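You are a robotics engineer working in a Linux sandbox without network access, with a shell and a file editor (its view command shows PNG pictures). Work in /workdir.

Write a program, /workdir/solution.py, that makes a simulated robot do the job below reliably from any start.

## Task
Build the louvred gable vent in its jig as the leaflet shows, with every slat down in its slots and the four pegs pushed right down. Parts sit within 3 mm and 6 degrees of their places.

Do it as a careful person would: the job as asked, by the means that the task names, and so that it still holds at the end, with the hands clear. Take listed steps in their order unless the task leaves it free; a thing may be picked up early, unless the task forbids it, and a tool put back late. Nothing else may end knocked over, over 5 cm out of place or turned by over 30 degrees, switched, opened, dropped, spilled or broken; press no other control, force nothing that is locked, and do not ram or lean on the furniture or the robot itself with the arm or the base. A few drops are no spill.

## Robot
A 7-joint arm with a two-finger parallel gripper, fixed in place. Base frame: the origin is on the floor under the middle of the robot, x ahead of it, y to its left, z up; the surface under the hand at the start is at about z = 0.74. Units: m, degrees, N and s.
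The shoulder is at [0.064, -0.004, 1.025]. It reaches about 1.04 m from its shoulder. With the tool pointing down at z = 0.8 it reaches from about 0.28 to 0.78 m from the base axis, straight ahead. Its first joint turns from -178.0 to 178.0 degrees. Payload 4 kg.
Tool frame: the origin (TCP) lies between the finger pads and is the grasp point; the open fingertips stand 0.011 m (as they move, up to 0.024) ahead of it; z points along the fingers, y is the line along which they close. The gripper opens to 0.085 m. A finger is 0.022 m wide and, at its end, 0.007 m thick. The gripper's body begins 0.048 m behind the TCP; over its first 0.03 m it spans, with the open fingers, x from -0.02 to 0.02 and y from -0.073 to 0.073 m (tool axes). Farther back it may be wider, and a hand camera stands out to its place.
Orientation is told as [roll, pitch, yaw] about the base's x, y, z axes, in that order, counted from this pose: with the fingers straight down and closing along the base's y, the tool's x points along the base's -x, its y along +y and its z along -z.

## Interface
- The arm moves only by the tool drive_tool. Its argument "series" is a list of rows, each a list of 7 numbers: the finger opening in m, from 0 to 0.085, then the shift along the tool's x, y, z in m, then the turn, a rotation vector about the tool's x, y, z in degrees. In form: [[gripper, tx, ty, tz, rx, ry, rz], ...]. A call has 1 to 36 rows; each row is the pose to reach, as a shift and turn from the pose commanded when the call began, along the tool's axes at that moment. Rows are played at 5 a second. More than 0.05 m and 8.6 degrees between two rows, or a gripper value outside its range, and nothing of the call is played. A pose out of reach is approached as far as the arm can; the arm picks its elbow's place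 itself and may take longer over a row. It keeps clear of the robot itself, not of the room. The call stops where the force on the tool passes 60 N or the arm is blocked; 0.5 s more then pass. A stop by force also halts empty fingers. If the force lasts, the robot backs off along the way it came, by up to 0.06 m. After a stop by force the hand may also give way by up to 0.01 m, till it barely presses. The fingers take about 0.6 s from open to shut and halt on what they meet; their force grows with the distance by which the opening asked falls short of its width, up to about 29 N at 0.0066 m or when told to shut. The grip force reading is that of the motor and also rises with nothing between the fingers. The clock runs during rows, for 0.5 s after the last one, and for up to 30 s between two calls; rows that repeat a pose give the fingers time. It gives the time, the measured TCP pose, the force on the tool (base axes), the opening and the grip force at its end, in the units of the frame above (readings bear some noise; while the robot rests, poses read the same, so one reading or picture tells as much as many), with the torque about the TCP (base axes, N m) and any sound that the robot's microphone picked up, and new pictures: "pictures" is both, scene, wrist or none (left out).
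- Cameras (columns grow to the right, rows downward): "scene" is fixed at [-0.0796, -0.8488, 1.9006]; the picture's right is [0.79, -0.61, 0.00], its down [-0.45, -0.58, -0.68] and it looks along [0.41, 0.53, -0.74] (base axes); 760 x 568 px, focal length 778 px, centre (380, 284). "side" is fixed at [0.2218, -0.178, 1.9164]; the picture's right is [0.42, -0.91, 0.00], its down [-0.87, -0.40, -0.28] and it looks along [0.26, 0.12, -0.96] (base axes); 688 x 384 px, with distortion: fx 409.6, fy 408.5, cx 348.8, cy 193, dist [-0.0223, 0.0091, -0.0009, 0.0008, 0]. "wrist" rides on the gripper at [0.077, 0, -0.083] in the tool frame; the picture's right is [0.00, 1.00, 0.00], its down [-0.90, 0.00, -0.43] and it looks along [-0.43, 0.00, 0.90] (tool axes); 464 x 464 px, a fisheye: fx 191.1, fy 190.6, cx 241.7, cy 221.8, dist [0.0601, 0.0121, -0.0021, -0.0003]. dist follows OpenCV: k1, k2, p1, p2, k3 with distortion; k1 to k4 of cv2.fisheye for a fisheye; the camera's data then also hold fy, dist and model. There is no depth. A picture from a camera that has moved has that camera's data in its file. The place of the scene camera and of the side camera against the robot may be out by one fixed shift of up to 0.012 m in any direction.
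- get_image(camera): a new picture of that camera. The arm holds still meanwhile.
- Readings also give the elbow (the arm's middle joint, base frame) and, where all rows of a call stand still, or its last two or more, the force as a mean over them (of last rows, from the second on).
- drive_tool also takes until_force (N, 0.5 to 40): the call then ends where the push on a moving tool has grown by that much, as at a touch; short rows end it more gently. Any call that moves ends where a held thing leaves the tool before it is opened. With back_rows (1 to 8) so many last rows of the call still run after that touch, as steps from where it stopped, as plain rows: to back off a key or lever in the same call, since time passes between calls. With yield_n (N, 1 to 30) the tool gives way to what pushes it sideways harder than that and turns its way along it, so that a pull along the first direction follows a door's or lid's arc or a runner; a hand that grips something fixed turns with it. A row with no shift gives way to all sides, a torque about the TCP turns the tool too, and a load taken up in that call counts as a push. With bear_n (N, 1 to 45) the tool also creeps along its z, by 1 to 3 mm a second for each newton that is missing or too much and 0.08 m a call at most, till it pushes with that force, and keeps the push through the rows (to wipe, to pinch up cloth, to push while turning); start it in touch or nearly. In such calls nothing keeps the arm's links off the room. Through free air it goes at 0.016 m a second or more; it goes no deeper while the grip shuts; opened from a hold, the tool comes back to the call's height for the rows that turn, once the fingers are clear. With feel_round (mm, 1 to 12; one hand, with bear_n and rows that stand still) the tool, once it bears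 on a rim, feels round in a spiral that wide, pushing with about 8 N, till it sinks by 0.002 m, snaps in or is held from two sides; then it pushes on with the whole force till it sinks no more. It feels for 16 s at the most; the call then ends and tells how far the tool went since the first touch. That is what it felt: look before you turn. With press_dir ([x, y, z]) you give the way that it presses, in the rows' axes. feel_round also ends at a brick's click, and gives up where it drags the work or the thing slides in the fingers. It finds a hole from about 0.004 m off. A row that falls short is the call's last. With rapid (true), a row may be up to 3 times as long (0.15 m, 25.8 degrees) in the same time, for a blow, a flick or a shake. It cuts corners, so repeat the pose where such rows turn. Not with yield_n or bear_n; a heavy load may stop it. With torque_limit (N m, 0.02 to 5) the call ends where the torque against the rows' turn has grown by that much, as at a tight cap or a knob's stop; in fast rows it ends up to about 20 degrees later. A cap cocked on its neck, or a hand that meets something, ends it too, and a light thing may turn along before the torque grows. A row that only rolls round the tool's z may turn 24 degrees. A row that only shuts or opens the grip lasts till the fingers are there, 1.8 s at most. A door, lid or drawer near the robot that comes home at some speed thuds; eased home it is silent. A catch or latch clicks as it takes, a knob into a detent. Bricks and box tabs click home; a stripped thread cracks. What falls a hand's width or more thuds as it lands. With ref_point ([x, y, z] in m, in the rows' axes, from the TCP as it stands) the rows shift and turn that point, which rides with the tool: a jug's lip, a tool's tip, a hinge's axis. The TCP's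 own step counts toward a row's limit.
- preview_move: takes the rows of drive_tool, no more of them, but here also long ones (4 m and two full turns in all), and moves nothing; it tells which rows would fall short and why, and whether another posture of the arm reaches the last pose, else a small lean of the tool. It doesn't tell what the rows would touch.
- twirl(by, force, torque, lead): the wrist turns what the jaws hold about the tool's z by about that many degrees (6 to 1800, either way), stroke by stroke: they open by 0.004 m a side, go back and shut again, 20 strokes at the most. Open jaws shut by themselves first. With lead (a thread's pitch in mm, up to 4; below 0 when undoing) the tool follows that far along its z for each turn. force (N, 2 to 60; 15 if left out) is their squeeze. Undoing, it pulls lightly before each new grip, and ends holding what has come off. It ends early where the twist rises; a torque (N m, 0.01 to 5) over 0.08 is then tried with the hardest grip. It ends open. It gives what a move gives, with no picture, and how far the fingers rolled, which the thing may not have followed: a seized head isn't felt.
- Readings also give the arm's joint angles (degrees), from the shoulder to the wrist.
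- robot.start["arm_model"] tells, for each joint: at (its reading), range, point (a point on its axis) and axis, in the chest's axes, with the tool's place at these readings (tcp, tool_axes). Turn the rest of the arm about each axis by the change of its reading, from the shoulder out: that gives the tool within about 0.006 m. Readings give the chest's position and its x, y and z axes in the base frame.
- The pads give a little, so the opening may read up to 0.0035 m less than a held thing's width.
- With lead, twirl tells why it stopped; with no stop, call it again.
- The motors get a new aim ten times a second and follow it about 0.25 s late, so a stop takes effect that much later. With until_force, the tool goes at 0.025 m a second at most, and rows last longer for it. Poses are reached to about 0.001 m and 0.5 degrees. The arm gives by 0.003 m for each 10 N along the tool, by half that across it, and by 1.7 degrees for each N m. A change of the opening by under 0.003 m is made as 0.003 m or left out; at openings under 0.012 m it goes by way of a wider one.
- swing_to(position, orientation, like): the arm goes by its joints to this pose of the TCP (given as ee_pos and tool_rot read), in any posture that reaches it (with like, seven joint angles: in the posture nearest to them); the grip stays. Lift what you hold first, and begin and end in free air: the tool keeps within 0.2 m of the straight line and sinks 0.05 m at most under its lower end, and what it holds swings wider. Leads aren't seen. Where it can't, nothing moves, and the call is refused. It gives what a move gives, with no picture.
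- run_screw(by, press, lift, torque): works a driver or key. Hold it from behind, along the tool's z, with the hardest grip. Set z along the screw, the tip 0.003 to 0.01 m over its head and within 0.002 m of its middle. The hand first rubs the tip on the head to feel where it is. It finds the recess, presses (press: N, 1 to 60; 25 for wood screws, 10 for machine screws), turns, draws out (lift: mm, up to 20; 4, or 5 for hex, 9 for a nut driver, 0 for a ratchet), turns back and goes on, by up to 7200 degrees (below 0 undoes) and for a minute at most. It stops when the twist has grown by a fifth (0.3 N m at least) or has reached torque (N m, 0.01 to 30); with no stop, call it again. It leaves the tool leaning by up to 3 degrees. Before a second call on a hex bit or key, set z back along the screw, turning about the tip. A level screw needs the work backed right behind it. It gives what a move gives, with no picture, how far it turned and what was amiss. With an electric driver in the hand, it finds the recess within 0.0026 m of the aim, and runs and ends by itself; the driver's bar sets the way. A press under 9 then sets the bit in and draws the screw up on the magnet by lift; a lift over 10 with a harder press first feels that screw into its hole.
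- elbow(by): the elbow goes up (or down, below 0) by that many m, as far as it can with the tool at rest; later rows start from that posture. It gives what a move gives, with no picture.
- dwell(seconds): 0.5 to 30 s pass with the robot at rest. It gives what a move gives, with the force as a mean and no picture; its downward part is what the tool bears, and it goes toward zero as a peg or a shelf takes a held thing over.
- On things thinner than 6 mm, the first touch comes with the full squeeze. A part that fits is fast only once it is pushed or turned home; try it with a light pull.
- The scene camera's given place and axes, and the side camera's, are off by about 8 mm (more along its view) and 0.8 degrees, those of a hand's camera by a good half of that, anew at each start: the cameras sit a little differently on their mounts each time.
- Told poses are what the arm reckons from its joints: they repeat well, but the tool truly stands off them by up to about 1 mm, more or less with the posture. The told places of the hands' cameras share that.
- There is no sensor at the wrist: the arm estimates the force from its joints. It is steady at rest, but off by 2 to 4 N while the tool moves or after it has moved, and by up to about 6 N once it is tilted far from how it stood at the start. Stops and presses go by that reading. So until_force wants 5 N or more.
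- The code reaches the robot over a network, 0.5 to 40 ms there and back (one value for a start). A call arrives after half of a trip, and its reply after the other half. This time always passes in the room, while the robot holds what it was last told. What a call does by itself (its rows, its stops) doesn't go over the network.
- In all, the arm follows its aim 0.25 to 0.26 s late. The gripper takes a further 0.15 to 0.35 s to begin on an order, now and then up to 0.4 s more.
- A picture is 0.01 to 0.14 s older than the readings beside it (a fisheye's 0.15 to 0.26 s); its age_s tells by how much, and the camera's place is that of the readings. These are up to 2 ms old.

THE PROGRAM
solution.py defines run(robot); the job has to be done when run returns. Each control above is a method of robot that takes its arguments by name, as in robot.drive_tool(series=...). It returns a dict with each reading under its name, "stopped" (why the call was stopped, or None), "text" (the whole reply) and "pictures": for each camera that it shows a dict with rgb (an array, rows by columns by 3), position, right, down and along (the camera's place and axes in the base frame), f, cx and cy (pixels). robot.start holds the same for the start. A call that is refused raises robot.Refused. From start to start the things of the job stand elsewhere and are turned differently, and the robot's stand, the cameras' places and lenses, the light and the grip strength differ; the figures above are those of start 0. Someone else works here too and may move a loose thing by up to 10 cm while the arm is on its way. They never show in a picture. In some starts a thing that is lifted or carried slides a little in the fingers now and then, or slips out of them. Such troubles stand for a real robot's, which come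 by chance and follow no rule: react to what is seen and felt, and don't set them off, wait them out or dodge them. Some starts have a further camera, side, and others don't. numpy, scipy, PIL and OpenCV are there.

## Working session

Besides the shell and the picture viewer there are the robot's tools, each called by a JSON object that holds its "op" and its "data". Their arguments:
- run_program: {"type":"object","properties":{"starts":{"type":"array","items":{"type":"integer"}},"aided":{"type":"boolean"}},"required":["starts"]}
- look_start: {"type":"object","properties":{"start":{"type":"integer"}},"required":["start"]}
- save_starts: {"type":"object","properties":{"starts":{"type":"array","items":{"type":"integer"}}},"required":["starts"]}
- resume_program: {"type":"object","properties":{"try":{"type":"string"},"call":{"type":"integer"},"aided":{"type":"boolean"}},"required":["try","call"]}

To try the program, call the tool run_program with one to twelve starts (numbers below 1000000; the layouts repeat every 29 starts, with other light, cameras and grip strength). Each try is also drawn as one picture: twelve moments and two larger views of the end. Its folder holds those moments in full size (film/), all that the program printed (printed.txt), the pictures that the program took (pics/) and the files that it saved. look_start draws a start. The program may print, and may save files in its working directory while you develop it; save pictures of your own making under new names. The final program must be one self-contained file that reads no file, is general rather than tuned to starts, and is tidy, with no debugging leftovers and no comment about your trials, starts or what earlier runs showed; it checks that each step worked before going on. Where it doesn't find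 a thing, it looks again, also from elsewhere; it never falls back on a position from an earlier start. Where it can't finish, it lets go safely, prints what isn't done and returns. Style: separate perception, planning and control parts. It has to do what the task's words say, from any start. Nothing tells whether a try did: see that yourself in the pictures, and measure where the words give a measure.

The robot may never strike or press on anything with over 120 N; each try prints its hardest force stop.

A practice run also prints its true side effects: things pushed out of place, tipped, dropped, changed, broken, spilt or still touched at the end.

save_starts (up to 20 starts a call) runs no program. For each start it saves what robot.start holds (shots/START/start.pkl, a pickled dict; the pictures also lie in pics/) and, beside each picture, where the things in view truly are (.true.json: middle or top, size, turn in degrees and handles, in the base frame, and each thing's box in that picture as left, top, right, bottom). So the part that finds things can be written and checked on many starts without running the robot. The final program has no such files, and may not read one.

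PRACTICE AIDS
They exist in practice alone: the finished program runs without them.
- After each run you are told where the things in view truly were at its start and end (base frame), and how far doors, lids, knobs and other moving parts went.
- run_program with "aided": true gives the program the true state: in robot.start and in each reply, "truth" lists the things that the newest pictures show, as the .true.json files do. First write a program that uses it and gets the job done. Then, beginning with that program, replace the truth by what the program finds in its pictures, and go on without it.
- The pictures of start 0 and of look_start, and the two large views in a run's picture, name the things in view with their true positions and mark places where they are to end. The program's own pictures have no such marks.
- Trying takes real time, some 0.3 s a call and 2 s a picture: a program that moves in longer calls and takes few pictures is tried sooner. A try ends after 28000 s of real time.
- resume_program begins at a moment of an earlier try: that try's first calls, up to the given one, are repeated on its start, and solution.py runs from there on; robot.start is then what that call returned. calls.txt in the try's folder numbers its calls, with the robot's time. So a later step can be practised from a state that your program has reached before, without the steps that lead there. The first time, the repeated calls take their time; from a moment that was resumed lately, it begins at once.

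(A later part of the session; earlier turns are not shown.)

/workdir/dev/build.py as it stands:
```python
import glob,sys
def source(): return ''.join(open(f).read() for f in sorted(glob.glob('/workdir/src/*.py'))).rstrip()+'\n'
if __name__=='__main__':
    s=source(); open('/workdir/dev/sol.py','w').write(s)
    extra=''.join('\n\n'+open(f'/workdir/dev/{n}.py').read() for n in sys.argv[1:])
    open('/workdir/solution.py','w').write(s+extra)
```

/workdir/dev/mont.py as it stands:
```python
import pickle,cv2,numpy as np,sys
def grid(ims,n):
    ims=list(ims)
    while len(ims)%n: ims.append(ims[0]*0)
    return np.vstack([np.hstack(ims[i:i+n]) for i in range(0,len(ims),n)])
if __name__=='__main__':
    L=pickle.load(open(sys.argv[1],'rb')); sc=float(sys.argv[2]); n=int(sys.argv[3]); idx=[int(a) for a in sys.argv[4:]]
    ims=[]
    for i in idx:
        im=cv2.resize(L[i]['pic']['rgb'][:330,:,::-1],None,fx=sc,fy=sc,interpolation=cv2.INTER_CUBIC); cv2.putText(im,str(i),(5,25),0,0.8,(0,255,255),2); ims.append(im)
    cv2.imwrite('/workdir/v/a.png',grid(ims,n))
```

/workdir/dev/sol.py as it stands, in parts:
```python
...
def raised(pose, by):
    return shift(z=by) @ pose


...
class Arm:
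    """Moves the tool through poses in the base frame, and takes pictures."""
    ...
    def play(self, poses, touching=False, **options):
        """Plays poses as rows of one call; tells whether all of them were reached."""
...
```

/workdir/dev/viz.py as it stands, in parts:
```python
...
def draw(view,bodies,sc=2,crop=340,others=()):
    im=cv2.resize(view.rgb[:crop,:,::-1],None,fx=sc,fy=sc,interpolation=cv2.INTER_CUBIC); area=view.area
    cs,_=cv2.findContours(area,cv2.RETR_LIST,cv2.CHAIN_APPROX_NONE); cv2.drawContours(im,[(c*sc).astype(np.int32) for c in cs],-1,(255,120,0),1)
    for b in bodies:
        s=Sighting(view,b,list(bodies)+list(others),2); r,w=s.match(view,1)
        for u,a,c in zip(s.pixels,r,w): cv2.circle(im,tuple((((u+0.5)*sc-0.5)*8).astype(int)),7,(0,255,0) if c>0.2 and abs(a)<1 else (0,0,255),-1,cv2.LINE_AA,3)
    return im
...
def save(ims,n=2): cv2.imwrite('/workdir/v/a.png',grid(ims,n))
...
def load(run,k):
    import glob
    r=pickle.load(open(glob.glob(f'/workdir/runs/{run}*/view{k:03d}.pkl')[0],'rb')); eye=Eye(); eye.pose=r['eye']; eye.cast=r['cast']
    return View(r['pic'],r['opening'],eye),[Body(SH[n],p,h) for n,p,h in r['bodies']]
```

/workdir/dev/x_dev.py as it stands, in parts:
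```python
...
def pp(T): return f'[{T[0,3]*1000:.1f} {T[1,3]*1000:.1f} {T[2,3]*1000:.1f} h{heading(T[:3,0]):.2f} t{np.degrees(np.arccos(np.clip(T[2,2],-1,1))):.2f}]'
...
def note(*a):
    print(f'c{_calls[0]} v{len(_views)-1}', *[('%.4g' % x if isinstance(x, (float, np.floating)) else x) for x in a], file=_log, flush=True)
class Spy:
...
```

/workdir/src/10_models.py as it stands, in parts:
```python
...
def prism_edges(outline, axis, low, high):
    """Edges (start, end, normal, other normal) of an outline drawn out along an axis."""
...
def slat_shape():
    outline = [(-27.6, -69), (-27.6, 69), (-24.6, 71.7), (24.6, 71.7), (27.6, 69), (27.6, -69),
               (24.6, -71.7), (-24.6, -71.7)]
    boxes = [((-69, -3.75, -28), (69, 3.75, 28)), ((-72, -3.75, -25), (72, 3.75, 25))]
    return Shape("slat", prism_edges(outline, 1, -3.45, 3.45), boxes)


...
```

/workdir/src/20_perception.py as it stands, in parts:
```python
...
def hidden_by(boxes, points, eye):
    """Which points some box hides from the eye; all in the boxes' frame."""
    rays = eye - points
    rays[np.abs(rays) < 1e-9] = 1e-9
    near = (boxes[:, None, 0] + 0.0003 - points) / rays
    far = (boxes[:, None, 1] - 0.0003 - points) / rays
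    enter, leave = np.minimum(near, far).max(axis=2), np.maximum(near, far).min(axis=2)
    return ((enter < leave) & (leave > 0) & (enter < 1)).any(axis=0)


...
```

```bash
cd /workdir/runs; tail -n +9 009_start3/notes.txt | head -40 | cut -c1-150; echo; tail -n +9 009_start7/notes.txt | grep -v refit | cut -c1-130
```

```text
c31 v14 front jamb cost 0.1695 hold [-6.0 0.0 28.5 h0.00 t165.00] 0.044
c33 v15   refit 0.9446 [0.1 0.5 0.0 h-0.02 t0.00]
c36 v16   refit 0.9594 [-0.1 0.0 0.0 h0.03 t0.00]
c39 v17   held 0.0239 [-0.2 -1.1 -0.2 | 0.41 -0.13 0.06] [0.2 0.3 -0.3 | 0.31 -0.11 -0.04] 0.9219
c43 v18   aim [0.0 -0.1 0.3 | 0.07 0.10 0.06] slack [-0.2 -0.3 -0.1 | 0.01 0.02 0.01] 0.8818
c45 v19   aim [0.1 0.1 -0.3 | 0.11 -0.12 0.01] slack [-0.3 -0.1 -0.2 | 0.01 0.00 0.01] 0.897
c46 v19   lip [-0.2 0.8 11.9 | -0.09 0.26 -0.10] [ 0.  -0.7  0.7]
c47 v19   wig [-0.5 0.2 8.4 | -0.28 -0.04 0.05] [-1.   0.2 -1.8]
c48 v19   down [-0.5 0.1 0.7 | -0.28 -0.34 0.05] [-2.  -0.1  1.3] stopped in row 6: the force on the tool changed by as much as was asked; the command
c52 v21   seated [-0.3 0.4 0.6 | 0.12 0.02 -0.07] 0.8295
c52 v21 slat 1 cost 0.3 hold [0.0 0.0 35.7 h0.00 t180.00] 0.0215
c55 v22   refit 0.7316 [-0.5 -0.5 -0.0 h0.02 t0.02]
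c58 v23   refit 0.8245 [0.2 -0.2 -0.0 h-0.21 t0.19]
c61 v24   held 0.008 [0.1 -0.3 -0.2 | 0.07 -0.33 0.16] [-0.1 0.2 -0.2 | 0.12 0.14 0.03] 0.603
c64 v25   aim [0.1 0.3 1.2 | 0.09 -1.55 0.15] slack [-0.2 0.0 0.3 | -0.02 -0.01 -0.01] 0
c66 v26   aim [-0.1 0.0 -1.7 | 0.01 0.92 0.00] slack [-0.1 -0.1 0.1 | 0.01 0.02 -0.01] 0
c67 v26   lip [0.1 0.1 59.9 | 0.13 0.03 0.30] [ 0.5   0.14 -0.99]
c68 v26   wig [-0.0 0.1 56.5 | 0.23 -0.11 0.16] [ 0.8  -0.85 -1.98]
c69 v26   down [0.7 -0.2 -0.0 | 0.13 0.03 0.02] [ 0.1  -0.07  8.98] None
c73 v28   seated [0.0 0.0 0.0 | 0.00 0.00 0.00] 0
c73 v28 slat 2 cost 0.3 hold [0.0 0.0 35.7 h0.00 t180.00] 0.0215
c76 v29   refit 0 [-1.0 -0.8 0.0 h-0.00 t0.04]
c79 v30   refit 0.6951 [0.4 -0.3 -0.0 h-0.17 t0.23]
c82 v31   held 0.008 [-0.2 -0.0 -0.6 | -0.02 -0.18 0.20] [-0.1 0.2 -0.1 | 0.12 0.08 0.03] 0.7614
c85 v32   aim [0.1 0.3 0.1 | 0.13 1.60 0.15] slack [-0.5 0.1 0.3 | 0.01 0.00 -0.00] 0.6223
c87 v33   aim [-0.0 0.1 -1.6 | 0.06 6.31 0.04] slack [-0.3 -0.1 0.1 | -0.02 0.03 0.00] 0
c88 v33   lip [0.2 0.6 60.3 | 0.44 -0.39 -0.20] [-0.8   0.   -0.14]
c89 v33   wig [-0.0 -0.0 57.2 | -0.06 -0.18 -0.06] [-0.4  -0.85 -1.7 ]
c90 v33   down [1.5 1.4 21.5 | -0.03 -0.04 -0.92] [ 0.9   1.41 -0.57] stopped in row 18: the force on the tool changed by as much as was asked; the co
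c92 v34   aim [1.0 -0.1 2.2 | -0.07 -3.78 -0.06] slack [-0.3 0.2 0.2 | 0.01 -0.03 -0.02] 0
c93 v34   lip [-0.1 0.1 59.2 | -0.12 -0.03 0.00] [-0.3  -0.07 -0.64]
c94 v34   wig [-0.7 0.0 56.8 | 0.08 0.11 0.13] [-0.9  -0.21 -0.78]
c95 v34   down [0.8 2.7 17.2 | 0.28 0.18 0.04] [1.   2.47 1.06] stopped in row 20: the force on the tool changed by as much as was asked; the commande
c97 v35   aim [-1.0 -0.0 -0.1 | -0.00 0.26 0.00] slack [-0.3 -0.2 -0.1 | 0.01 0.02 -0.05] 0
c98 v35   lip [-0.4 -0.5 59.9 | -0.33 0.00 -0.03] [-0.9   0.14 -0.14]
c99 v35   wig [-0.6 -0.4 56.5 | -0.01 -0.14 0.37] [ 0.1  -0.   -1.13]
c100 v35   down [0.7 2.5 17.9 | 0.39 -0.14 0.34] [-0.3   1.2   0.78] stopped in row 20: the force on the tool changed by as much as was asked; the com
c102 v36   aim [-0.1 -0.0 0.1 | -0.00 -0.06 -0.00] slack [-0.4 -0.0 0.1 | -0.01 0.01 -0.04] 0
c103 v36   lip [-0.2 0.4 59.5 | -0.05 -0.22 -0.21] [-0.9   0.21 -0.78]
c104 v36   wig [-0.4 -0.3 56.8 | -0.25 -0.29 -0.26] [-0.4  -0.42 -0.99]

c31 v14 front jamb cost 0 hold [-6.0 0.0 28.5 h0.00 t165.00] 0.044
c39 v17   held 0.0241 [-0.2 -0.5 -0.3 | 0.19 -0.38 -0.12] [-0.2 0.3 -0.0 | 0.34 0.05 -0.09] 0.8999
c42 v18   aim [-0.0 0.0 0.0 | -0.05 0.02 0.00] slack [0.0 0.1 0.1 | 0.01 0.05 0.00] 0.894
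c44 v19   aim [-0.0 0.0 -0.1 | 0.06 -0.02 0.01] slack [0.1 0.1 -0.0 | 0.01 0.04 0.03] 0.9037
c45 v19   lip [0.4 -0.2 12.3 | -0.25 -0.11 0.19] [ 0.5   0.07 -1.  ]
c46 v19   wig [-0.5 -0.4 8.8 | -0.25 -0.11 0.29] [ 1.2   0.49 -0.9 ]
c47 v19   down [-0.2 -0.3 0.3 | -0.25 -0.11 0.29] [ 1.13 -0.    0.9 ] stopped in row 6: the force on the tool changed by as much a
c51 v21   seated [-0.3 -0.6 0.4 | -0.17 -0.11 0.05] 0.8977
c51 v21 slat 1 cost 0.3 hold [0.0 0.0 35.7 h0.00 t180.00] 0.0215
c60 v24   held 0.0079 [0.5 0.2 -0.1 | 0.07 0.07 0.40] [-0.2 0.1 0.1 | 0.06 -0.03 0.04] 0
c63 v25   aim [0.3 0.1 -3.1 | 0.07 3.29 0.05] slack [-0.2 0.2 0.3 | -0.04 0.02 0.01] 0
c65 v26   aim [-0.2 0.2 0.9 | 0.12 -1.23 0.12] slack [-0.0 -0.0 0.1 | -0.03 0.04 -0.03] 0
c66 v26   lip [0.5 -0.2 60.6 | -0.20 -0.21 0.03] [-0.78  0.83  0.73]
c67 v26   wig [-0.5 -0.5 57.3 | -0.30 0.14 0.24] [-0.5   0.97 -0.13]
c68 v26   down [-0.6 -0.1 1.4 | -0.20 -0.07 0.17] [0.07 0.85 1.55] stopped in row 25: the force on the tool changed by as much as 
c72 v28   seated [0.0 0.0 0.0 | 0.00 0.00 0.00] 0
c72 v28 slat 2 cost 0 hold [0.0 0.0 35.7 h0.00 t180.00] 0.0275
c81 v31   held 0.0079 [0.0 -0.2 0.1 | 0.06 -0.42 0.06] [0.2 0.2 -0.1 | 0.14 0.06 0.06] 0
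c84 v32   aim [0.4 0.2 -3.0 | 0.10 4.99 0.07] slack [-0.3 0.3 0.3 | 0.03 0.02 -0.00] 0
c86 v33   aim [-0.2 0.1 1.0 | 0.06 -0.24 0.06] slack [-0.3 0.2 0.3 | 0.01 0.03 -0.01] 0
c87 v33   lip [0.2 -0.5 60.1 | -0.18 -0.02 -0.02] [-0.78  0.19  0.09]
c88 v33   wig [0.5 -0.3 57.4 | -0.29 -0.02 -0.29] [0.71 1.28 0.28]
c89 v33   down [0.1 -0.7 0.5 | -0.28 -0.09 0.06] [-3.82  0.72  9.32] None
c93 v35   seated [0.0 -0.0 0.0 | 0.00 0.00 0.00] 0
c93 v35 slat 3 cost 0.5 hold [-2.1 0.0 36.6 h0.00 t175.00] 0.0215
c102 v38   held 0.0079 [-0.1 0.8 0.6 | -0.12 -0.26 -0.19] [-0.0 0.1 -0.2 | 0.07 0.10 -0.00] 0
c105 v39   aim [-0.2 0.1 -2.8 | 0.05 3.32 0.06] slack [-0.3 0.2 0.6 | 0.05 0.02 -0.02] 0
c107 v40   aim [0.0 0.2 1.7 | 0.06 -2.14 0.12] slack [-0.3 -0.0 0.5 | 0.01 -0.01 -0.03] 0
c108 v40   lip [0.2 -0.1 60.3 | -0.19 -0.22 0.18] [-1.13  1.02  0.82]
c109 v40   wig [0.3 0.6 57.4 | 0.00 -0.15 0.40] [-0.99  0.77  0.36]
c110 v40   down [0.6 -0.5 0.8 | -0.10 -0.44 0.26] [-3.55  0.46  8.45] None
c114 v42   seated [0.0 0.0 0.0 | 0.00 0.00 0.00] 0
c114 v42 slat 4 cost 0.7991 hold [-4.1 0.0 37.3 h0.00 t170.00] 0.0215
c123 v45   held 0.0079 [-0.1 0.3 0.4 | -0.30 -0.08 -0.23] [0.1 0.3 -0.1 | 0.18 0.07 0.02] 0
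c126 v46   aim [0.2 0.2 0.8 | -0.01 -0.99 0.10] slack [-0.2 0.0 0.7 | 0.05 0.00 -0.00] 0
c128 v47   aim [-0.2 0.1 -0.6 | -0.00 0.74 0.03] slack [-0.0 0.2 0.4 | 0.01 -0.02 -0.03] 0
c129 v47   lip [-0.0 0.8 59.9 | 0.02 -0.07 -0.12] [-1.56  0.27  0.86]
c130 v47   wig [-0.5 0.3 56.8 | 0.05 0.14 -0.19] [-1.27  0.13 -0.27]
c131 v47   down [0.1 -0.2 -0.3 | -0.17 -0.07 -0.16] [-3.61  0.87  9.17] None
c135 v49   seated [0.0 0.0 0.0 | 0.00 0.00 0.00] 0
c135 v49 slat 5 cost 1.1 hold [-8.1 0.0 38.2 h0.00 t160.00] 0.0215
c144 v52   held 0.0079 [0.2 -0.0 1.0 | 0.03 0.43 0.17] [-0.2 0.0 0.0 | 0.00 -0.03 0.02] 0.7445
c148 v53   aim [0.3 -0.5 -0.3 | -0.00 -0.69 -0.16] slack [0.0 -0.0 0.7 | -0.02 0.01 0.00] 0.6938
c150 v54   aim [0.8 -0.1 0.6 | -0.07 -1.42 0.02] slack [0.1 -0.3 0.6 | -0.01 0.04 -0.01] 0.7132
c151 v54   lip [-0.5 -0.0 59.2 | -0.06 0.27 0.05] [-1.63  0.29 -0.01]
c152 v54   wig [-0.3 -0.0 56.8 | -0.27 0.14 0.43] [-1.2   0.63 -0.07]
c153 v54   down [0.9 0.1 -0.8 | -0.27 -0.00 0.28] [-0.07  3.46  6.16] None
c157 v56   seated [0.0 0.2 0.0 | -0.02 0.00 -0.13] 0
c157 v56 slat 6 cost 1.182 hold [-10.0 0.0 38.3 h0.00 t155.00] 0.0275
c166 v59   held 0.0079 [0.5 -0.2 -1.0 | 0.02 -0.24 -0.05] [-0.0 0.3 -0.0 | 0.06 0.02 0.10] 0
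c170 v60   aim [-0.8 -0.0 -1.2 | 0.01 1.44 -0.01] slack [-0.3 0.1 0.3 | -0.03 -0.00 0.03] 0
c172 v61   aim [-0.5 0.0 -0.9 | -0.02 1.02 0.02] slack [-0.2 -0.0 0.5 | -0.01 -0.02 -0.02] 0
c173 v61   lip [0.4 -0.4 59.6 | 0.08 0.11 -0.10] [-0.99  0.44 -0.16]
c174 v61   wig [-0.3 -0.2 56.4 | 0.05 0.26 0.18] [-2.12 -0.4   0.4 ]
c175 v61   down [0.6 -0.6 0.7 | -0.09 -0.51 0.09] [-5.66  1.25  9.65] None
c179 v63   seated [0.0 0.0 0.0 | 0.00 0.00 0.00] 0
c179 v63 rail 1 cost 1.447 hold [-4.0 0.0 33.9 h0.00 t170.00] 0.044
c188 v66   held 0.0241 [-0.6 -0.1 0.2 | 0.10 -0.00 -0.31] [0.1 0.2 0.4 | 0.15 0.01 -0.03] 0.938
c191 v67   aim [-0.0 0.1 0.1 | 0.04 -0.17 -0.04] slack [-0.2 0.1 0.2 | -0.01 0.01 -0.03] 0.9391
c193 v68   aim [0.0 0.0 -0.1 | -0.00 -0.06 0.00] slack [0.1 0.1 0.1 | -0.04 0.02 -0.02] 0.9304
c194 v68   lip [-0.4 -0.1 48.2 | -0.17 0.01 0.28] [-2.05 -1.49 -1.7 ]
c195 v68   wig [0.4 -0.4 44.6 | -0.27 0.01 -0.03] [-0.28 -1.98 -1.8 ]
c196 v68   lip [0.1 -0.7 23.2 | -0.27 0.01 -0.03] [-1.13 -1.41 -1.  ]
c197 v68   wig [-0.3 -0.4 19.6 | 0.03 0.11 0.32] [-0.28 -0.71 -1.8 ]
c198 v68   down [0.3 -0.4 -0.8 | 0.03 0.11 0.32] [-4.17 -0.36  7.  ] None
c202 v70   seated [0.8 -0.3 -0.8 | 0.09 0.47 0.26] 0.9552
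c202 v70 rail 2 cost 0 hold [-4.0 0.0 33.9 h0.00 t170.00] 0.044
c211 v73   held 0.0241 [1.0 0.2 -0.5 | -0.27 -0.28 0.08] [-0.2 0.2 0.4 | 0.07 0.05 0.09] 0.9452
c214 v74   aim [-0.2 0.0 0.2 | -0.02 0.46 0.05] slack [0.0 0.3 0.1 | -0.02 0.05 0.07] 0.9441
c216 v75   aim [0.2 0.1 -0.3 | 0.04 -0.28 -0.03] slack [0.0 0.1 0.2 | -0.02 0.03 0.08] 0.9422
c217 v75   lip [1.0 0.5 46.8 | 0.21 -0.10 0.21] [-1.2  -0.78 -1.3 ]
c218 v75   wig [0.6 0.9 43.6 | 0.41 0.00 0.24] [ 0.14  0.   -0.8 ]
c219 v75   lip [0.8 -0.2 21.4 | 0.41 0.00 0.14] [-0.21 -0.92 -1.3 ]
c220 v75   wig [0.1 0.1 19.0 | 0.21 0.10 0.31] [ 1.84 -1.69 -1.5 ]
c221 v75   down [1.2 -0.0 -0.9 | 0.21 -0.10 0.21] [-4.1  -2.69  8.2 ] None
c225 v77   seated [0.5 0.2 -0.8 | -0.10 0.19 0.18] 0.9465
c225 v77 cover strip 1 cost 0 hold [-5.9 0.0 19.8 h0.00 t165.00] 0.052
c234 v80   held 0.032 [0.1 -0.0 -0.6 | 0.24 -0.24 0.16] [1.0 0.3 0.3 | 0.03 0.06 0.04] 0.9559
c237 v81   aim [0.4 0.2 -1.6 | 0.17 -0.54 -0.12] slack [-0.0 -0.1 -0.3 | 0.05 0.01 -0.01] 0.9483
c239 v82   aim [0.2 0.0 -0.3 | 0.02 -0.14 0.00] slack [-0.0 0.2 -0.7 | 0.03 -0.01 -0.04] 0.9463
c240 v82   down [0.2 0.5 1.9 | -0.11 -0.36 0.15] [-0.78 -4.17  9.1 ] None
c244 v84   seated [0.3 -0.7 0.2 | 0.29 0.06 -0.05] 0.9456
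c244 v84 cover strip 2 cost 0 hold [-5.9 0.0 19.8 h0.00 t165.00] 0.052
c253 v87   held 0.032 [0.6 0.6 -1.0 | -0.02 -0.42 -0.09] [-0.6 0.3 0.1 | 0.13 0.05 -0.06] 0.9559
c256 v88   aim [-0.0 0.0 -1.5 | 0.06 -0.31 -0.03] slack [-0.4 -0.4 -1.0 | -0.03 0.01 0.03] 0.9512
c258 v89   aim [0.0 -0.2 -0.8 | -0.10 -0.18 0.06] slack [0.4 -0.5 -0.5 | 0.01 -0.00 0.01] 0.9413
c259 v89   down [-0.1 -0.1 2.1 | 0.10 -0.26 -0.03] [ 0.99 -0.57  1.6 ] stopped in row 5: the force on the tool changed by as much 
c261 v90   aim [0.4 -0.0 -0.3 | -0.05 -0.34 0.02] slack [0.4 -0.3 -0.6 | -0.02 0.02 0.00] 0.9272
c262 v90   down [-0.1 0.4 2.5 | 0.07 -0.18 0.09] [-0.21 -1.48  0.4 ] stopped in row 5: the force on the tool changed by as much as
c264 v91   aim [0.1 0.0 0.2 | -0.04 -0.27 0.00] slack [0.4 -0.3 -0.6 | -0.05 0.01 -0.02] 0.9418
c265 v91   down [0.2 0.2 2.0 | 0.15 0.14 0.11] [-0.35  0.07 -0.3 ] stopped in row 5: the force on the tool changed by as much as w
c267 v92   aim [0.3 0.2 1.0 | 0.11 -0.42 -0.02] slack [0.4 -0.2 -0.6 | -0.03 -0.01 -0.01] 0.9511
c268 v92   down [-0.4 -0.1 1.2 | -0.08 -0.01 0.31] [-0.49 -0.92 -0.  ] stopped in row 5: the force on the tool changed by as much 
c272 v94   seated [0.0 0.0 0.5 | -0.07 0.17 0.25] 0.9259
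c272 v94 peg 1 cost 0.7542 hold [0.0 0.0 50.2 h0.00 t180.00] 0.032
c281 v97   held 0.0119 [-0.1 -0.5 -0.1 | 0.01 -0.20 -0.27] [0.0 -0.0 -0.0 | 0.04 0.01 0.00] 0.4864
c284 v98   aim [0.3 0.0 -0.1 | 0.20 -1.06 0.00] slack [-0.0 0.3 0.5 | 0.03 -0.02 -0.29] 0.598
c286 v99   aim [-4.1 0.0 3.6 | -0.04 3.80 0.00] slack [0.1 -0.2 0.3 | -0.01 -0.00 0.06] 0.6138
c287 v99   lip [0.2 0.1 63.4 | -0.06 -0.30 -0.00] [-1.27  0.42  0.7 ]
c288 v99   wig [0.0 0.6 60.2 | -0.16 -0.30 -0.00] [ 0.14 -0.57 -0.4 ]
c289 v99   lip [-0.2 0.4 48.5 | -0.16 -0.30 -0.00] [ 0.57 -0.14 -0.1 ]
c290 v99   wig [-0.1 -0.0 45.3 | -0.06 -0.20 -0.01] [-0.49 -0.21 -0.3 ]
c291 v99   lip [0.1 -0.1 22.4 | -0.16 -0.30 -0.00] [0.99 0.71 0.6 ]
c292 v99   wig [-0.6 0.4 20.7 | -0.16 -0.30 -0.00] [-0.21  0.21  0.2 ]
c293 v99   down [-0.5 0.5 19.2 | -0.16 -0.30 -0.00] [-0.57  0.56 -0.1 ] stopped in row 6: the force on the tool changed by as much
c295 v100   aim [-10.1 -0.1 7.4 | -0.01 7.45 0.00] slack [0.4 -0.1 0.1 | -0.02 0.04 0.04] 0.6264
c296 v100   lip [-0.1 -4.0 63.7 | 6.13 -0.45 -0.55] [-0.43 -0.85 -0.1 ]
c297 v100   wig [-0.5 -4.3 60.0 | 6.23 -0.35 -0.56] [ 0.78  0.07 -0.5 ]
c298 v100   lip [-0.5 -2.9 48.2 | 6.23 -0.35 -0.56] [ 0.07  0.21 -0.  ]
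c299 v100   wig [0.1 -2.6 45.2 | 6.23 -0.35 -0.56] [ 0.35  0.35 -0.  ]
c300 v100   lip [-0.5 -0.7 30.9 | 6.53 -0.45 -0.55] [-0.15 -1.7   7.4 ]
c301 v100   wig [-0.3 0.8 29.0 | 6.43 -0.45 -0.55] [ 1.34 -0.64  8.4 ]
c301 v100   down [-0.3 0.8 29.0 | 6.43 -0.45 -0.55] [ 1.34 -0.64  8.4 ] None
c303 v101   aim [5.6 0.2 0.1 | 0.05 -9.74 -0.01] slack [0.6 0.0 -0.3 | 0.02 -0.00 -0.01] 0.5965
c304 v101   lip [-0.5 -0.1 63.4 | -0.15 0.27 0.15] [ 1.13 -0.99  0.2 ]
c305 v101   wig [0.1 -0.1 59.3 | -0.15 0.27 0.15] [ 1.06 -0.21 -1.3 ]
c306 v101   lip [-0.1 1.0 55.2 | 0.15 0.17 0.15] [ 1.34 -0.35  8.2 ]
c307 v101   wig [-0.3 1.6 54.2 | 0.45 0.07 0.15] [ 0.    0.99 10.3 ]
c307 v101   down [-0.3 1.6 54.2 | 0.45 0.07 0.15] [ 0.    0.99 10.3 ] None
c309 v102   aim [-2.6 0.0 -0.9 | -0.03 4.44 -0.00] slack [0.2 -0.2 0.2 | 0.03 0.01 -0.03] 0.6612
c310 v102   lip [-0.3 -0.6 67.1 | 1.70 -0.15 -0.07] [0.5  0.49 0.4 ]
c311 v102   wig [-0.7 -1.3 63.8 | 1.60 -0.05 -0.07] [-0.07 -0.35 -0.5 ]
c311 v102   down [-0.7 -1.3 63.8 | 1.60 -0.05 -0.07] [-0.07 -0.35 -0.5 ] None
c313 v103   aim [4.1 0.1 -0.7 | 0.04 -6.10 0.00] slack [0.1 0.1 -0.1 | 0.00 0.03 0.02] 0.6402
c314 v103   lip [0.0 -0.5 63.4 | -0.27 -0.04 0.06] [ 0.42 -0.42  0.1 ]
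c315 v103   wig [0.3 0.6 60.3 | -0.27 -0.04 0.06] [ 1.06 -0.92  0.7 ]
c316 v103   lip [0.8 1.1 55.9 | 0.03 -0.14 0.05] [ 0.07 -1.63  8.7 ]
c317 v103   wig [0.4 2.5 55.3 | 0.43 -0.14 0.05] [-0.78 -0.35 11.2 ]
c317 v103   down [0.4 2.5 55.3 | 0.43 -0.14 0.05] [-0.78 -0.35 11.2 ] None
c317 v103 Traceback (most recent call last):
  File "solution.py", line 1329, in run
    try: b.build()
         ~~~~~~~^^
  File "solution.py", line 1296, in build
    self.put(seat, self.take(seat))
    ~~~~~~~~^^^^^^^^^^^^^^^^^^^^^^^
  File "solution.py", line 1282, in put
    raise Trouble("jammed")
<run_path>.Trouble: jammed

c317 v103 end 715.9 34.73
```

```bash
cd /workdir/dev; ls -l --time-style=full-iso ../runs/009_start3/view000.pkl ../runs/009_start3/view036.pkl ../runs/009_start7/view000.pkl ../runs/009_start7/view103.pkl | cut -c24-; python3 - <<'E'
from viz import *
ims=[]
for run,k in (('009_start3',24),('009_start3',26),('009_start3',28),('009_start7',26),('009_start7',54),('009_start7',96),('009_start7',97),('009_start7',99)):
    v,B=load(run,k); im=draw(v,[b for b in B if b.held],2,330)[40:,232:696]; cv2.putText(im,str(k),(5,25),0,0.8,(0,255,255),2); ims.append(im)
save(ims,4)
E
```

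```text
t 646794 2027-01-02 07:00:55.223887186 +0000 ../runs/009_start3/view000.pkl
t 650197 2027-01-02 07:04:28.095707468 +0000 ../runs/009_start3/view036.pkl
t 646794 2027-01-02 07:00:55.699468338 +0000 ../runs/009_start7/view000.pkl
t 650198 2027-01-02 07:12:58.578343211 +0000 ../runs/009_start7/view103.pkl
```

View /workdir/v/a.png

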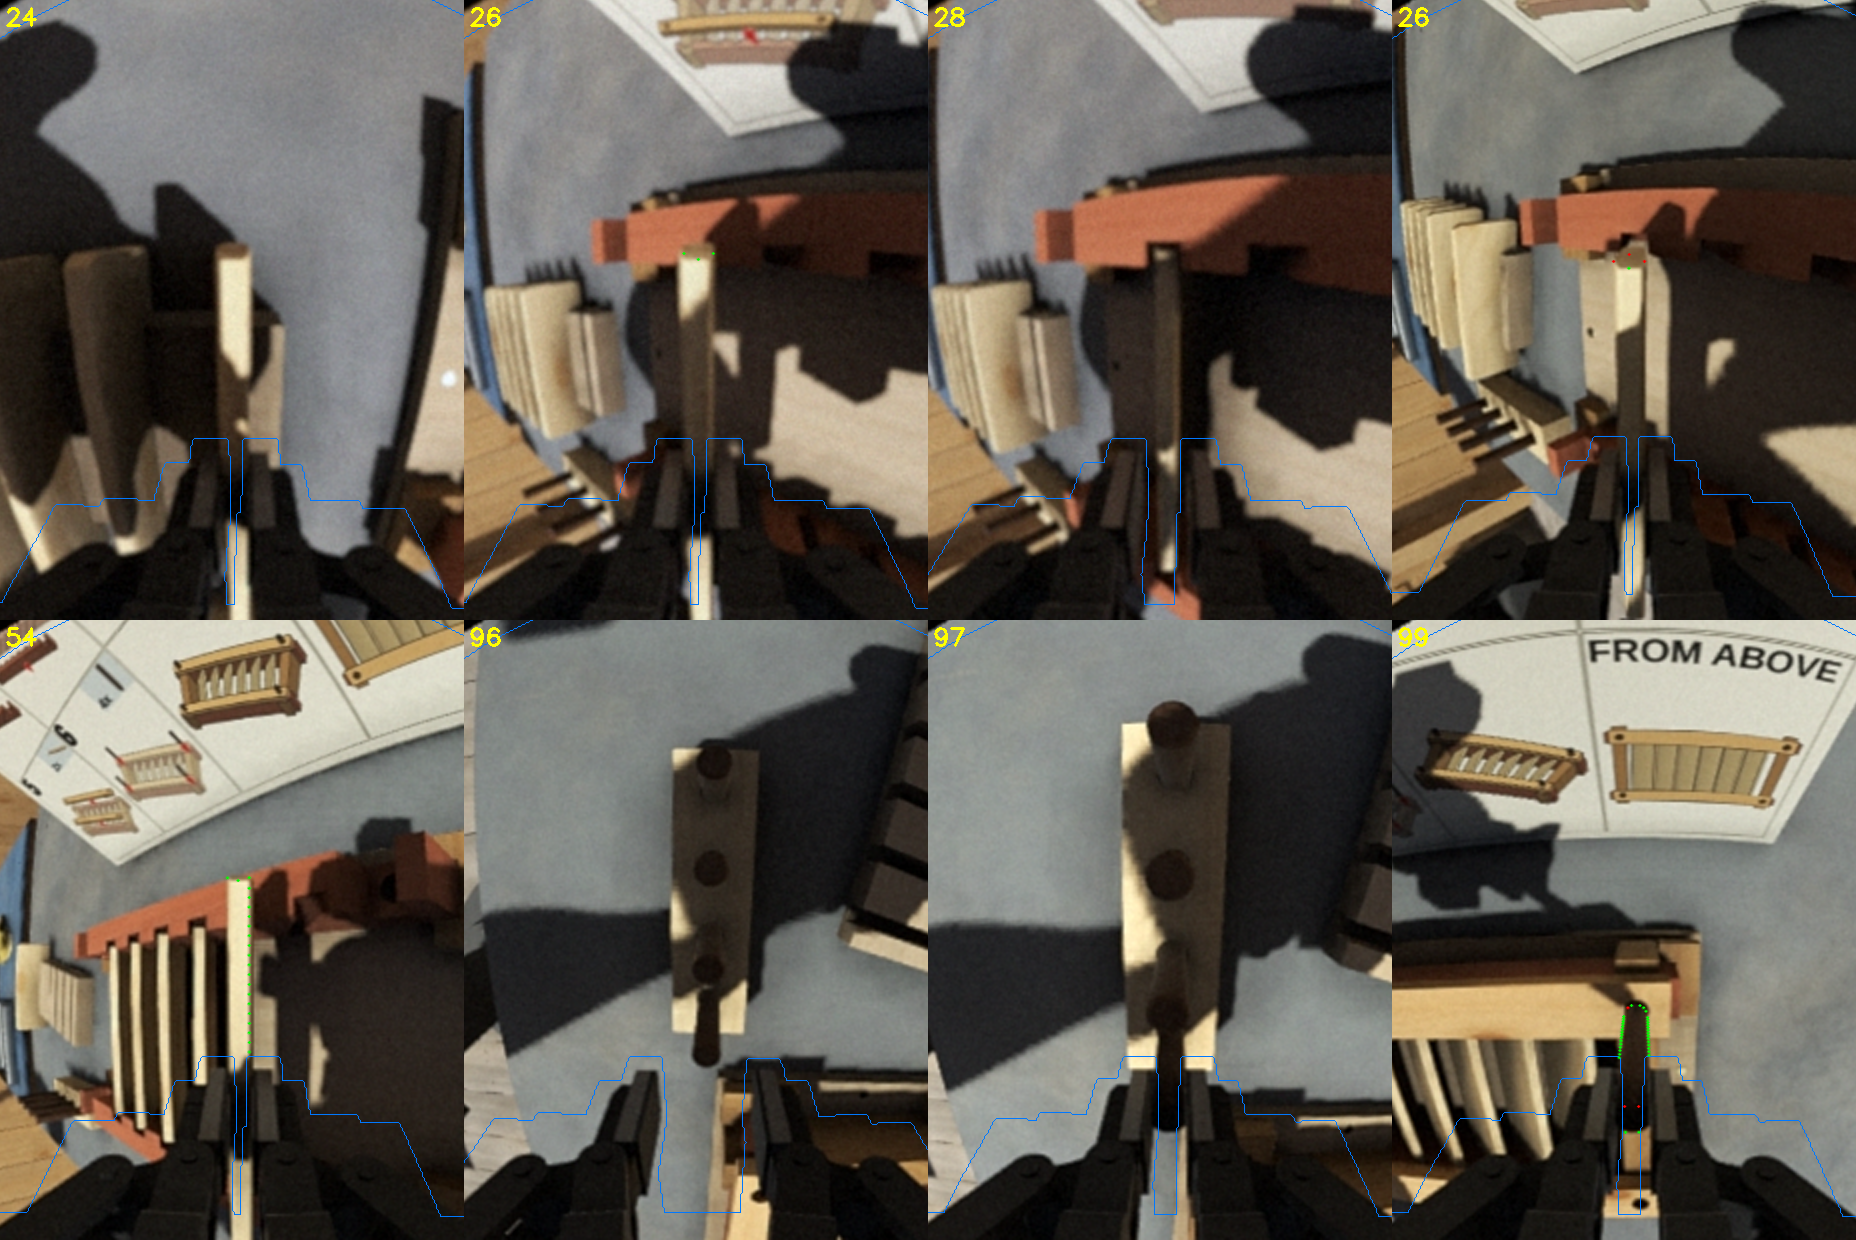

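```bash
cd /workdir/dev; sed -n '292,295p' ../runs/009_start7/calls.txt | cut -c1-200; cat > x_peg.py <<'E'
def run(robot):
    robot.start['arm_model']=pickle.load(open('/workdir/shots/7/start.pkl','rb'))['arm_model']
    robot=Spy(robot); arm=Arm(robot); arm.grip=0.0
    T=arm.aim; note(pp(T))
    for k in range(1,17):
        arm.play([raised(T,-0.002*k)]*2,touching=True); note(k*2,(arm.pose-T)[:3,3]*1000,arm.reading['force'],arm.reading['stopped'],arm.reading['text'][-60:] if 'sound' in arm.reading['text'] else '')
        if arm.reading['force'][2]>45: break
    arm.play([arm.aim],pictures='both')
E
python3 build.py x_dev x_peg
```

```text
292 633.3 s drive_tool
293 635.1 s drive_tool
294 636.8 s drive_tool
295 637.5 s drive_tool
```

{"op": "resume_program", "data": {"try": "009_start7", "call": 293}}

```text
start 7: the program ran to its end; ended at 650 s after 17 calls; force stops 0; side effects: vent peg is still touched; picture: runs/010_start7/film.png
truly, at the start (base frame, m): front jamb middle [0.328, 0.329, 0.765], turned -61.0 degrees; louvre slat middle [0.17, 0.786, 0.776], turned -56.0 degrees; louvre slat middle [0.19, 0.757, 0.776], turned -56.0 degrees; louvre slat middle [0.21, 0.727, 0.776], turned -56.0 degrees; louvre slat middle [0.231, 0.697, 0.776], turned -56.0 degrees; louvre slat middle [0.251, 0.667, 0.776], turned -56.0 degrees; louvre slat middle [0.271, 0.638, 0.776], turned -56.0 degrees; notched rail middle [0.736, 0.022, 0.765], turned 48.0 degrees; notched rail middle [0.59, 0.213, 0.765], turned -119.0 degrees; cover strip middle [0.687, 0.161, 0.747], turned 37.0 degrees; cover strip middle [0.73, 0.097, 0.747], turned 46.0 degrees; tall peg middle [0.137, 0.595, 0.79], turned -43.0 degrees; tall peg middle [0.163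, 0.57, 0.79], turned -43.0 degrees; tall peg middle [0.189, 0.545, 0.79], turned -43.0 degrees; tall peg middle [0.215, 0.521, 0.79], turned -43.0 degrees; back jamb middle [0.525, 0.482, 0.777], turned -45.0 degrees
truly, at the end (base frame, m): front jamb middle [0.416, 0.374, 0.777], turned -45.0 degrees; louvre slat middle [0.535, 0.364, 0.777], turned -45.0 degrees; louvre slat middle [0.508, 0.391, 0.777], turned -45.0 degrees; louvre slat middle [0.481, 0.418, 0.777], turned -45.0 degrees; louvre slat middle [0.454, 0.445, 0.777], turned -45.0 degrees; louvre slat middle [0.4, 0.498, 0.777], turned -45.0 degrees; louvre slat middle [0.426, 0.471, 0.777], turned -45.0 degrees; notched rail middle [0.371, 0.528, 0.777], turned 45.0 degrees; notched rail middle [0.57, 0.33, 0.777], turned -135.0 degrees; cover strip middle [0.525, 0.483, 0.81], turned 135.0 degrees; cover strip middle [0.415, 0.374, 0.81], turned 135.0 degrees; tall peg middle [0.137, 0.595, 0.79], turned -43.0 degrees; tall peg middle [0.163, 0.57, 0.79], turned -43.0 degrees; tall peg middle [0.189, 0.545, 0.79], turned -43.0 degrees; tall peg middle [0.624, 0.384, 0.795], turned -138.0 degrees; back jamb middle [0.525, 0.483, 0.777], turned -45.0 degrees
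```

```bash
cd /workdir/runs/010_start7; cat notes.txt; tail -3 trace.txt | cut -c1-50,500-; grep -o 'sound[^;]*' trace.txt ../009_start7/trace.txt | head
```

```text
c0 v-1 [625.7 386.8 867.0 h44.90 t177.25]
c1 v-1 2 [-0.1  0.  -1.1] [-0.1, 0.3, 1.5] None 
c2 v-1 4 [-0.2 -0.1 -1.6] [-0.8, -0.1, 3.6] None 
c3 v-1 6 [ 0.   0.  -2.4] [-1.3, -0.5, 5.2] None 
c4 v-1 8 [-0.1  0.  -2.8] [-2.0, -1.0, 7.3] None 
c5 v-1 10 [-0.1 -0.3 -3.3] [-2.5, -1.3, 8.9] None 
c6 v-1 12 [ 0.2 -0.1 -4.4] [-3.2, -1.8, 10.7] None 
c7 v-1 14 [ 0.  -0.5 -6.4] [-3.1, -1.9, 10.3] None 
c8 v-1 16 [ -0.2  -0.8 -16.6] [-0.4, -0.6, -0.4] None 
c9 v-1 18 [  0.2  -0.8 -18.8] [0.0, -0.9, -0.9] None 
c10 v-1 20 [ -0.1  -0.8 -20.6] [0.6, -1.3, -0.3] None 
c11 v-1 22 [ -0.2  -0.9 -22.6] [0.9, -0.8, 0.4] None 
c12 v-1 24 [ -0.1  -0.8 -22.7] [-2.6, -3.6, 3.1] None 
c13 v-1 26 [ -0.2  -1.  -23.3] [-2.1, -2.5, 4.1] None 
c14 v-1 28 [ -0.1  -1.  -23.3] [-4.1, -4.7, 6.9] None 
c15 v-1 30 [ -0.2  -1.  -23.3] [-3.0, -4.4, 9.3] None 
c16 v-1 32 [  0.1  -0.8 -23.8] [-4.9, -5.1, 11.4] None 
15 drive_tool {'series': ([0.0, 0.0001, -0.0, 0.003, -0.0002, 1.0]]
16 drive_tool {'series': ([0.0, 0.0001, -0.0, 0.004, -0.0002, 1.0]]
17 drive_tool {'series': ([0.0, 0.0, 0.0, 0.0, 0.0 [[1.0, 0.0, 0.0004], [0.0, 1.0, 0.0002], [-0.0004, -0.0002, 1.0]]
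```

```bash
cd /workdir; python3 - <<'E'
p='src/10_models.py'; s=open(p).read()
s=s.replace("boxes = [((-69, -3.75, -28), (69, 3.75, 28)), ((-72, -3.75, -25), (72, 3.75, 25))]","boxes = [((-69, -4, -28), (69, 4, 28)), ((-72, -4, -25), (72, 4, 25))]")
s=s.replace("prism_edges(outline, 1, -3.45, 3.45)","prism_edges(outline, 1, -3.7, 3.7)")
open(p,'w').write(s)
p='src/20_perception.py'; s=open(p).read()
s=s.replace("0] + 0.0003 - points","0] + 0.0006 - points").replace("1] - 0.0003 - points","1] - 0.0006 - points")
open(p,'w').write(s)
E
cd dev; python3 build.py; python3 - <<'E'
from viz import *
ims=[]
for run,k,y0,x0 in (('009_start3',24,130,205),('009_start3',31,130,205),('009_start7',26,130,205),('009_start7',54,130,205),('009_start7',23,130,205),('009_start7',56,130,205),('009_start7',99,200,205),('009_start7',98,200,205)):
    v,B=load(run,k); im=cv2.resize((255*(v.rgb[y0:y0+80,x0:x0+70,::-1]/255)**.7).astype(np.uint8),None,fx=6.5,fy=6.5,interpolation=cv2.INTER_CUBIC); cv2.putText(im,str(k),(5,25),0,0.8,(0,255,255),2); ims.append(im)
save(ims,4)
E
```

```text
(no output)
```

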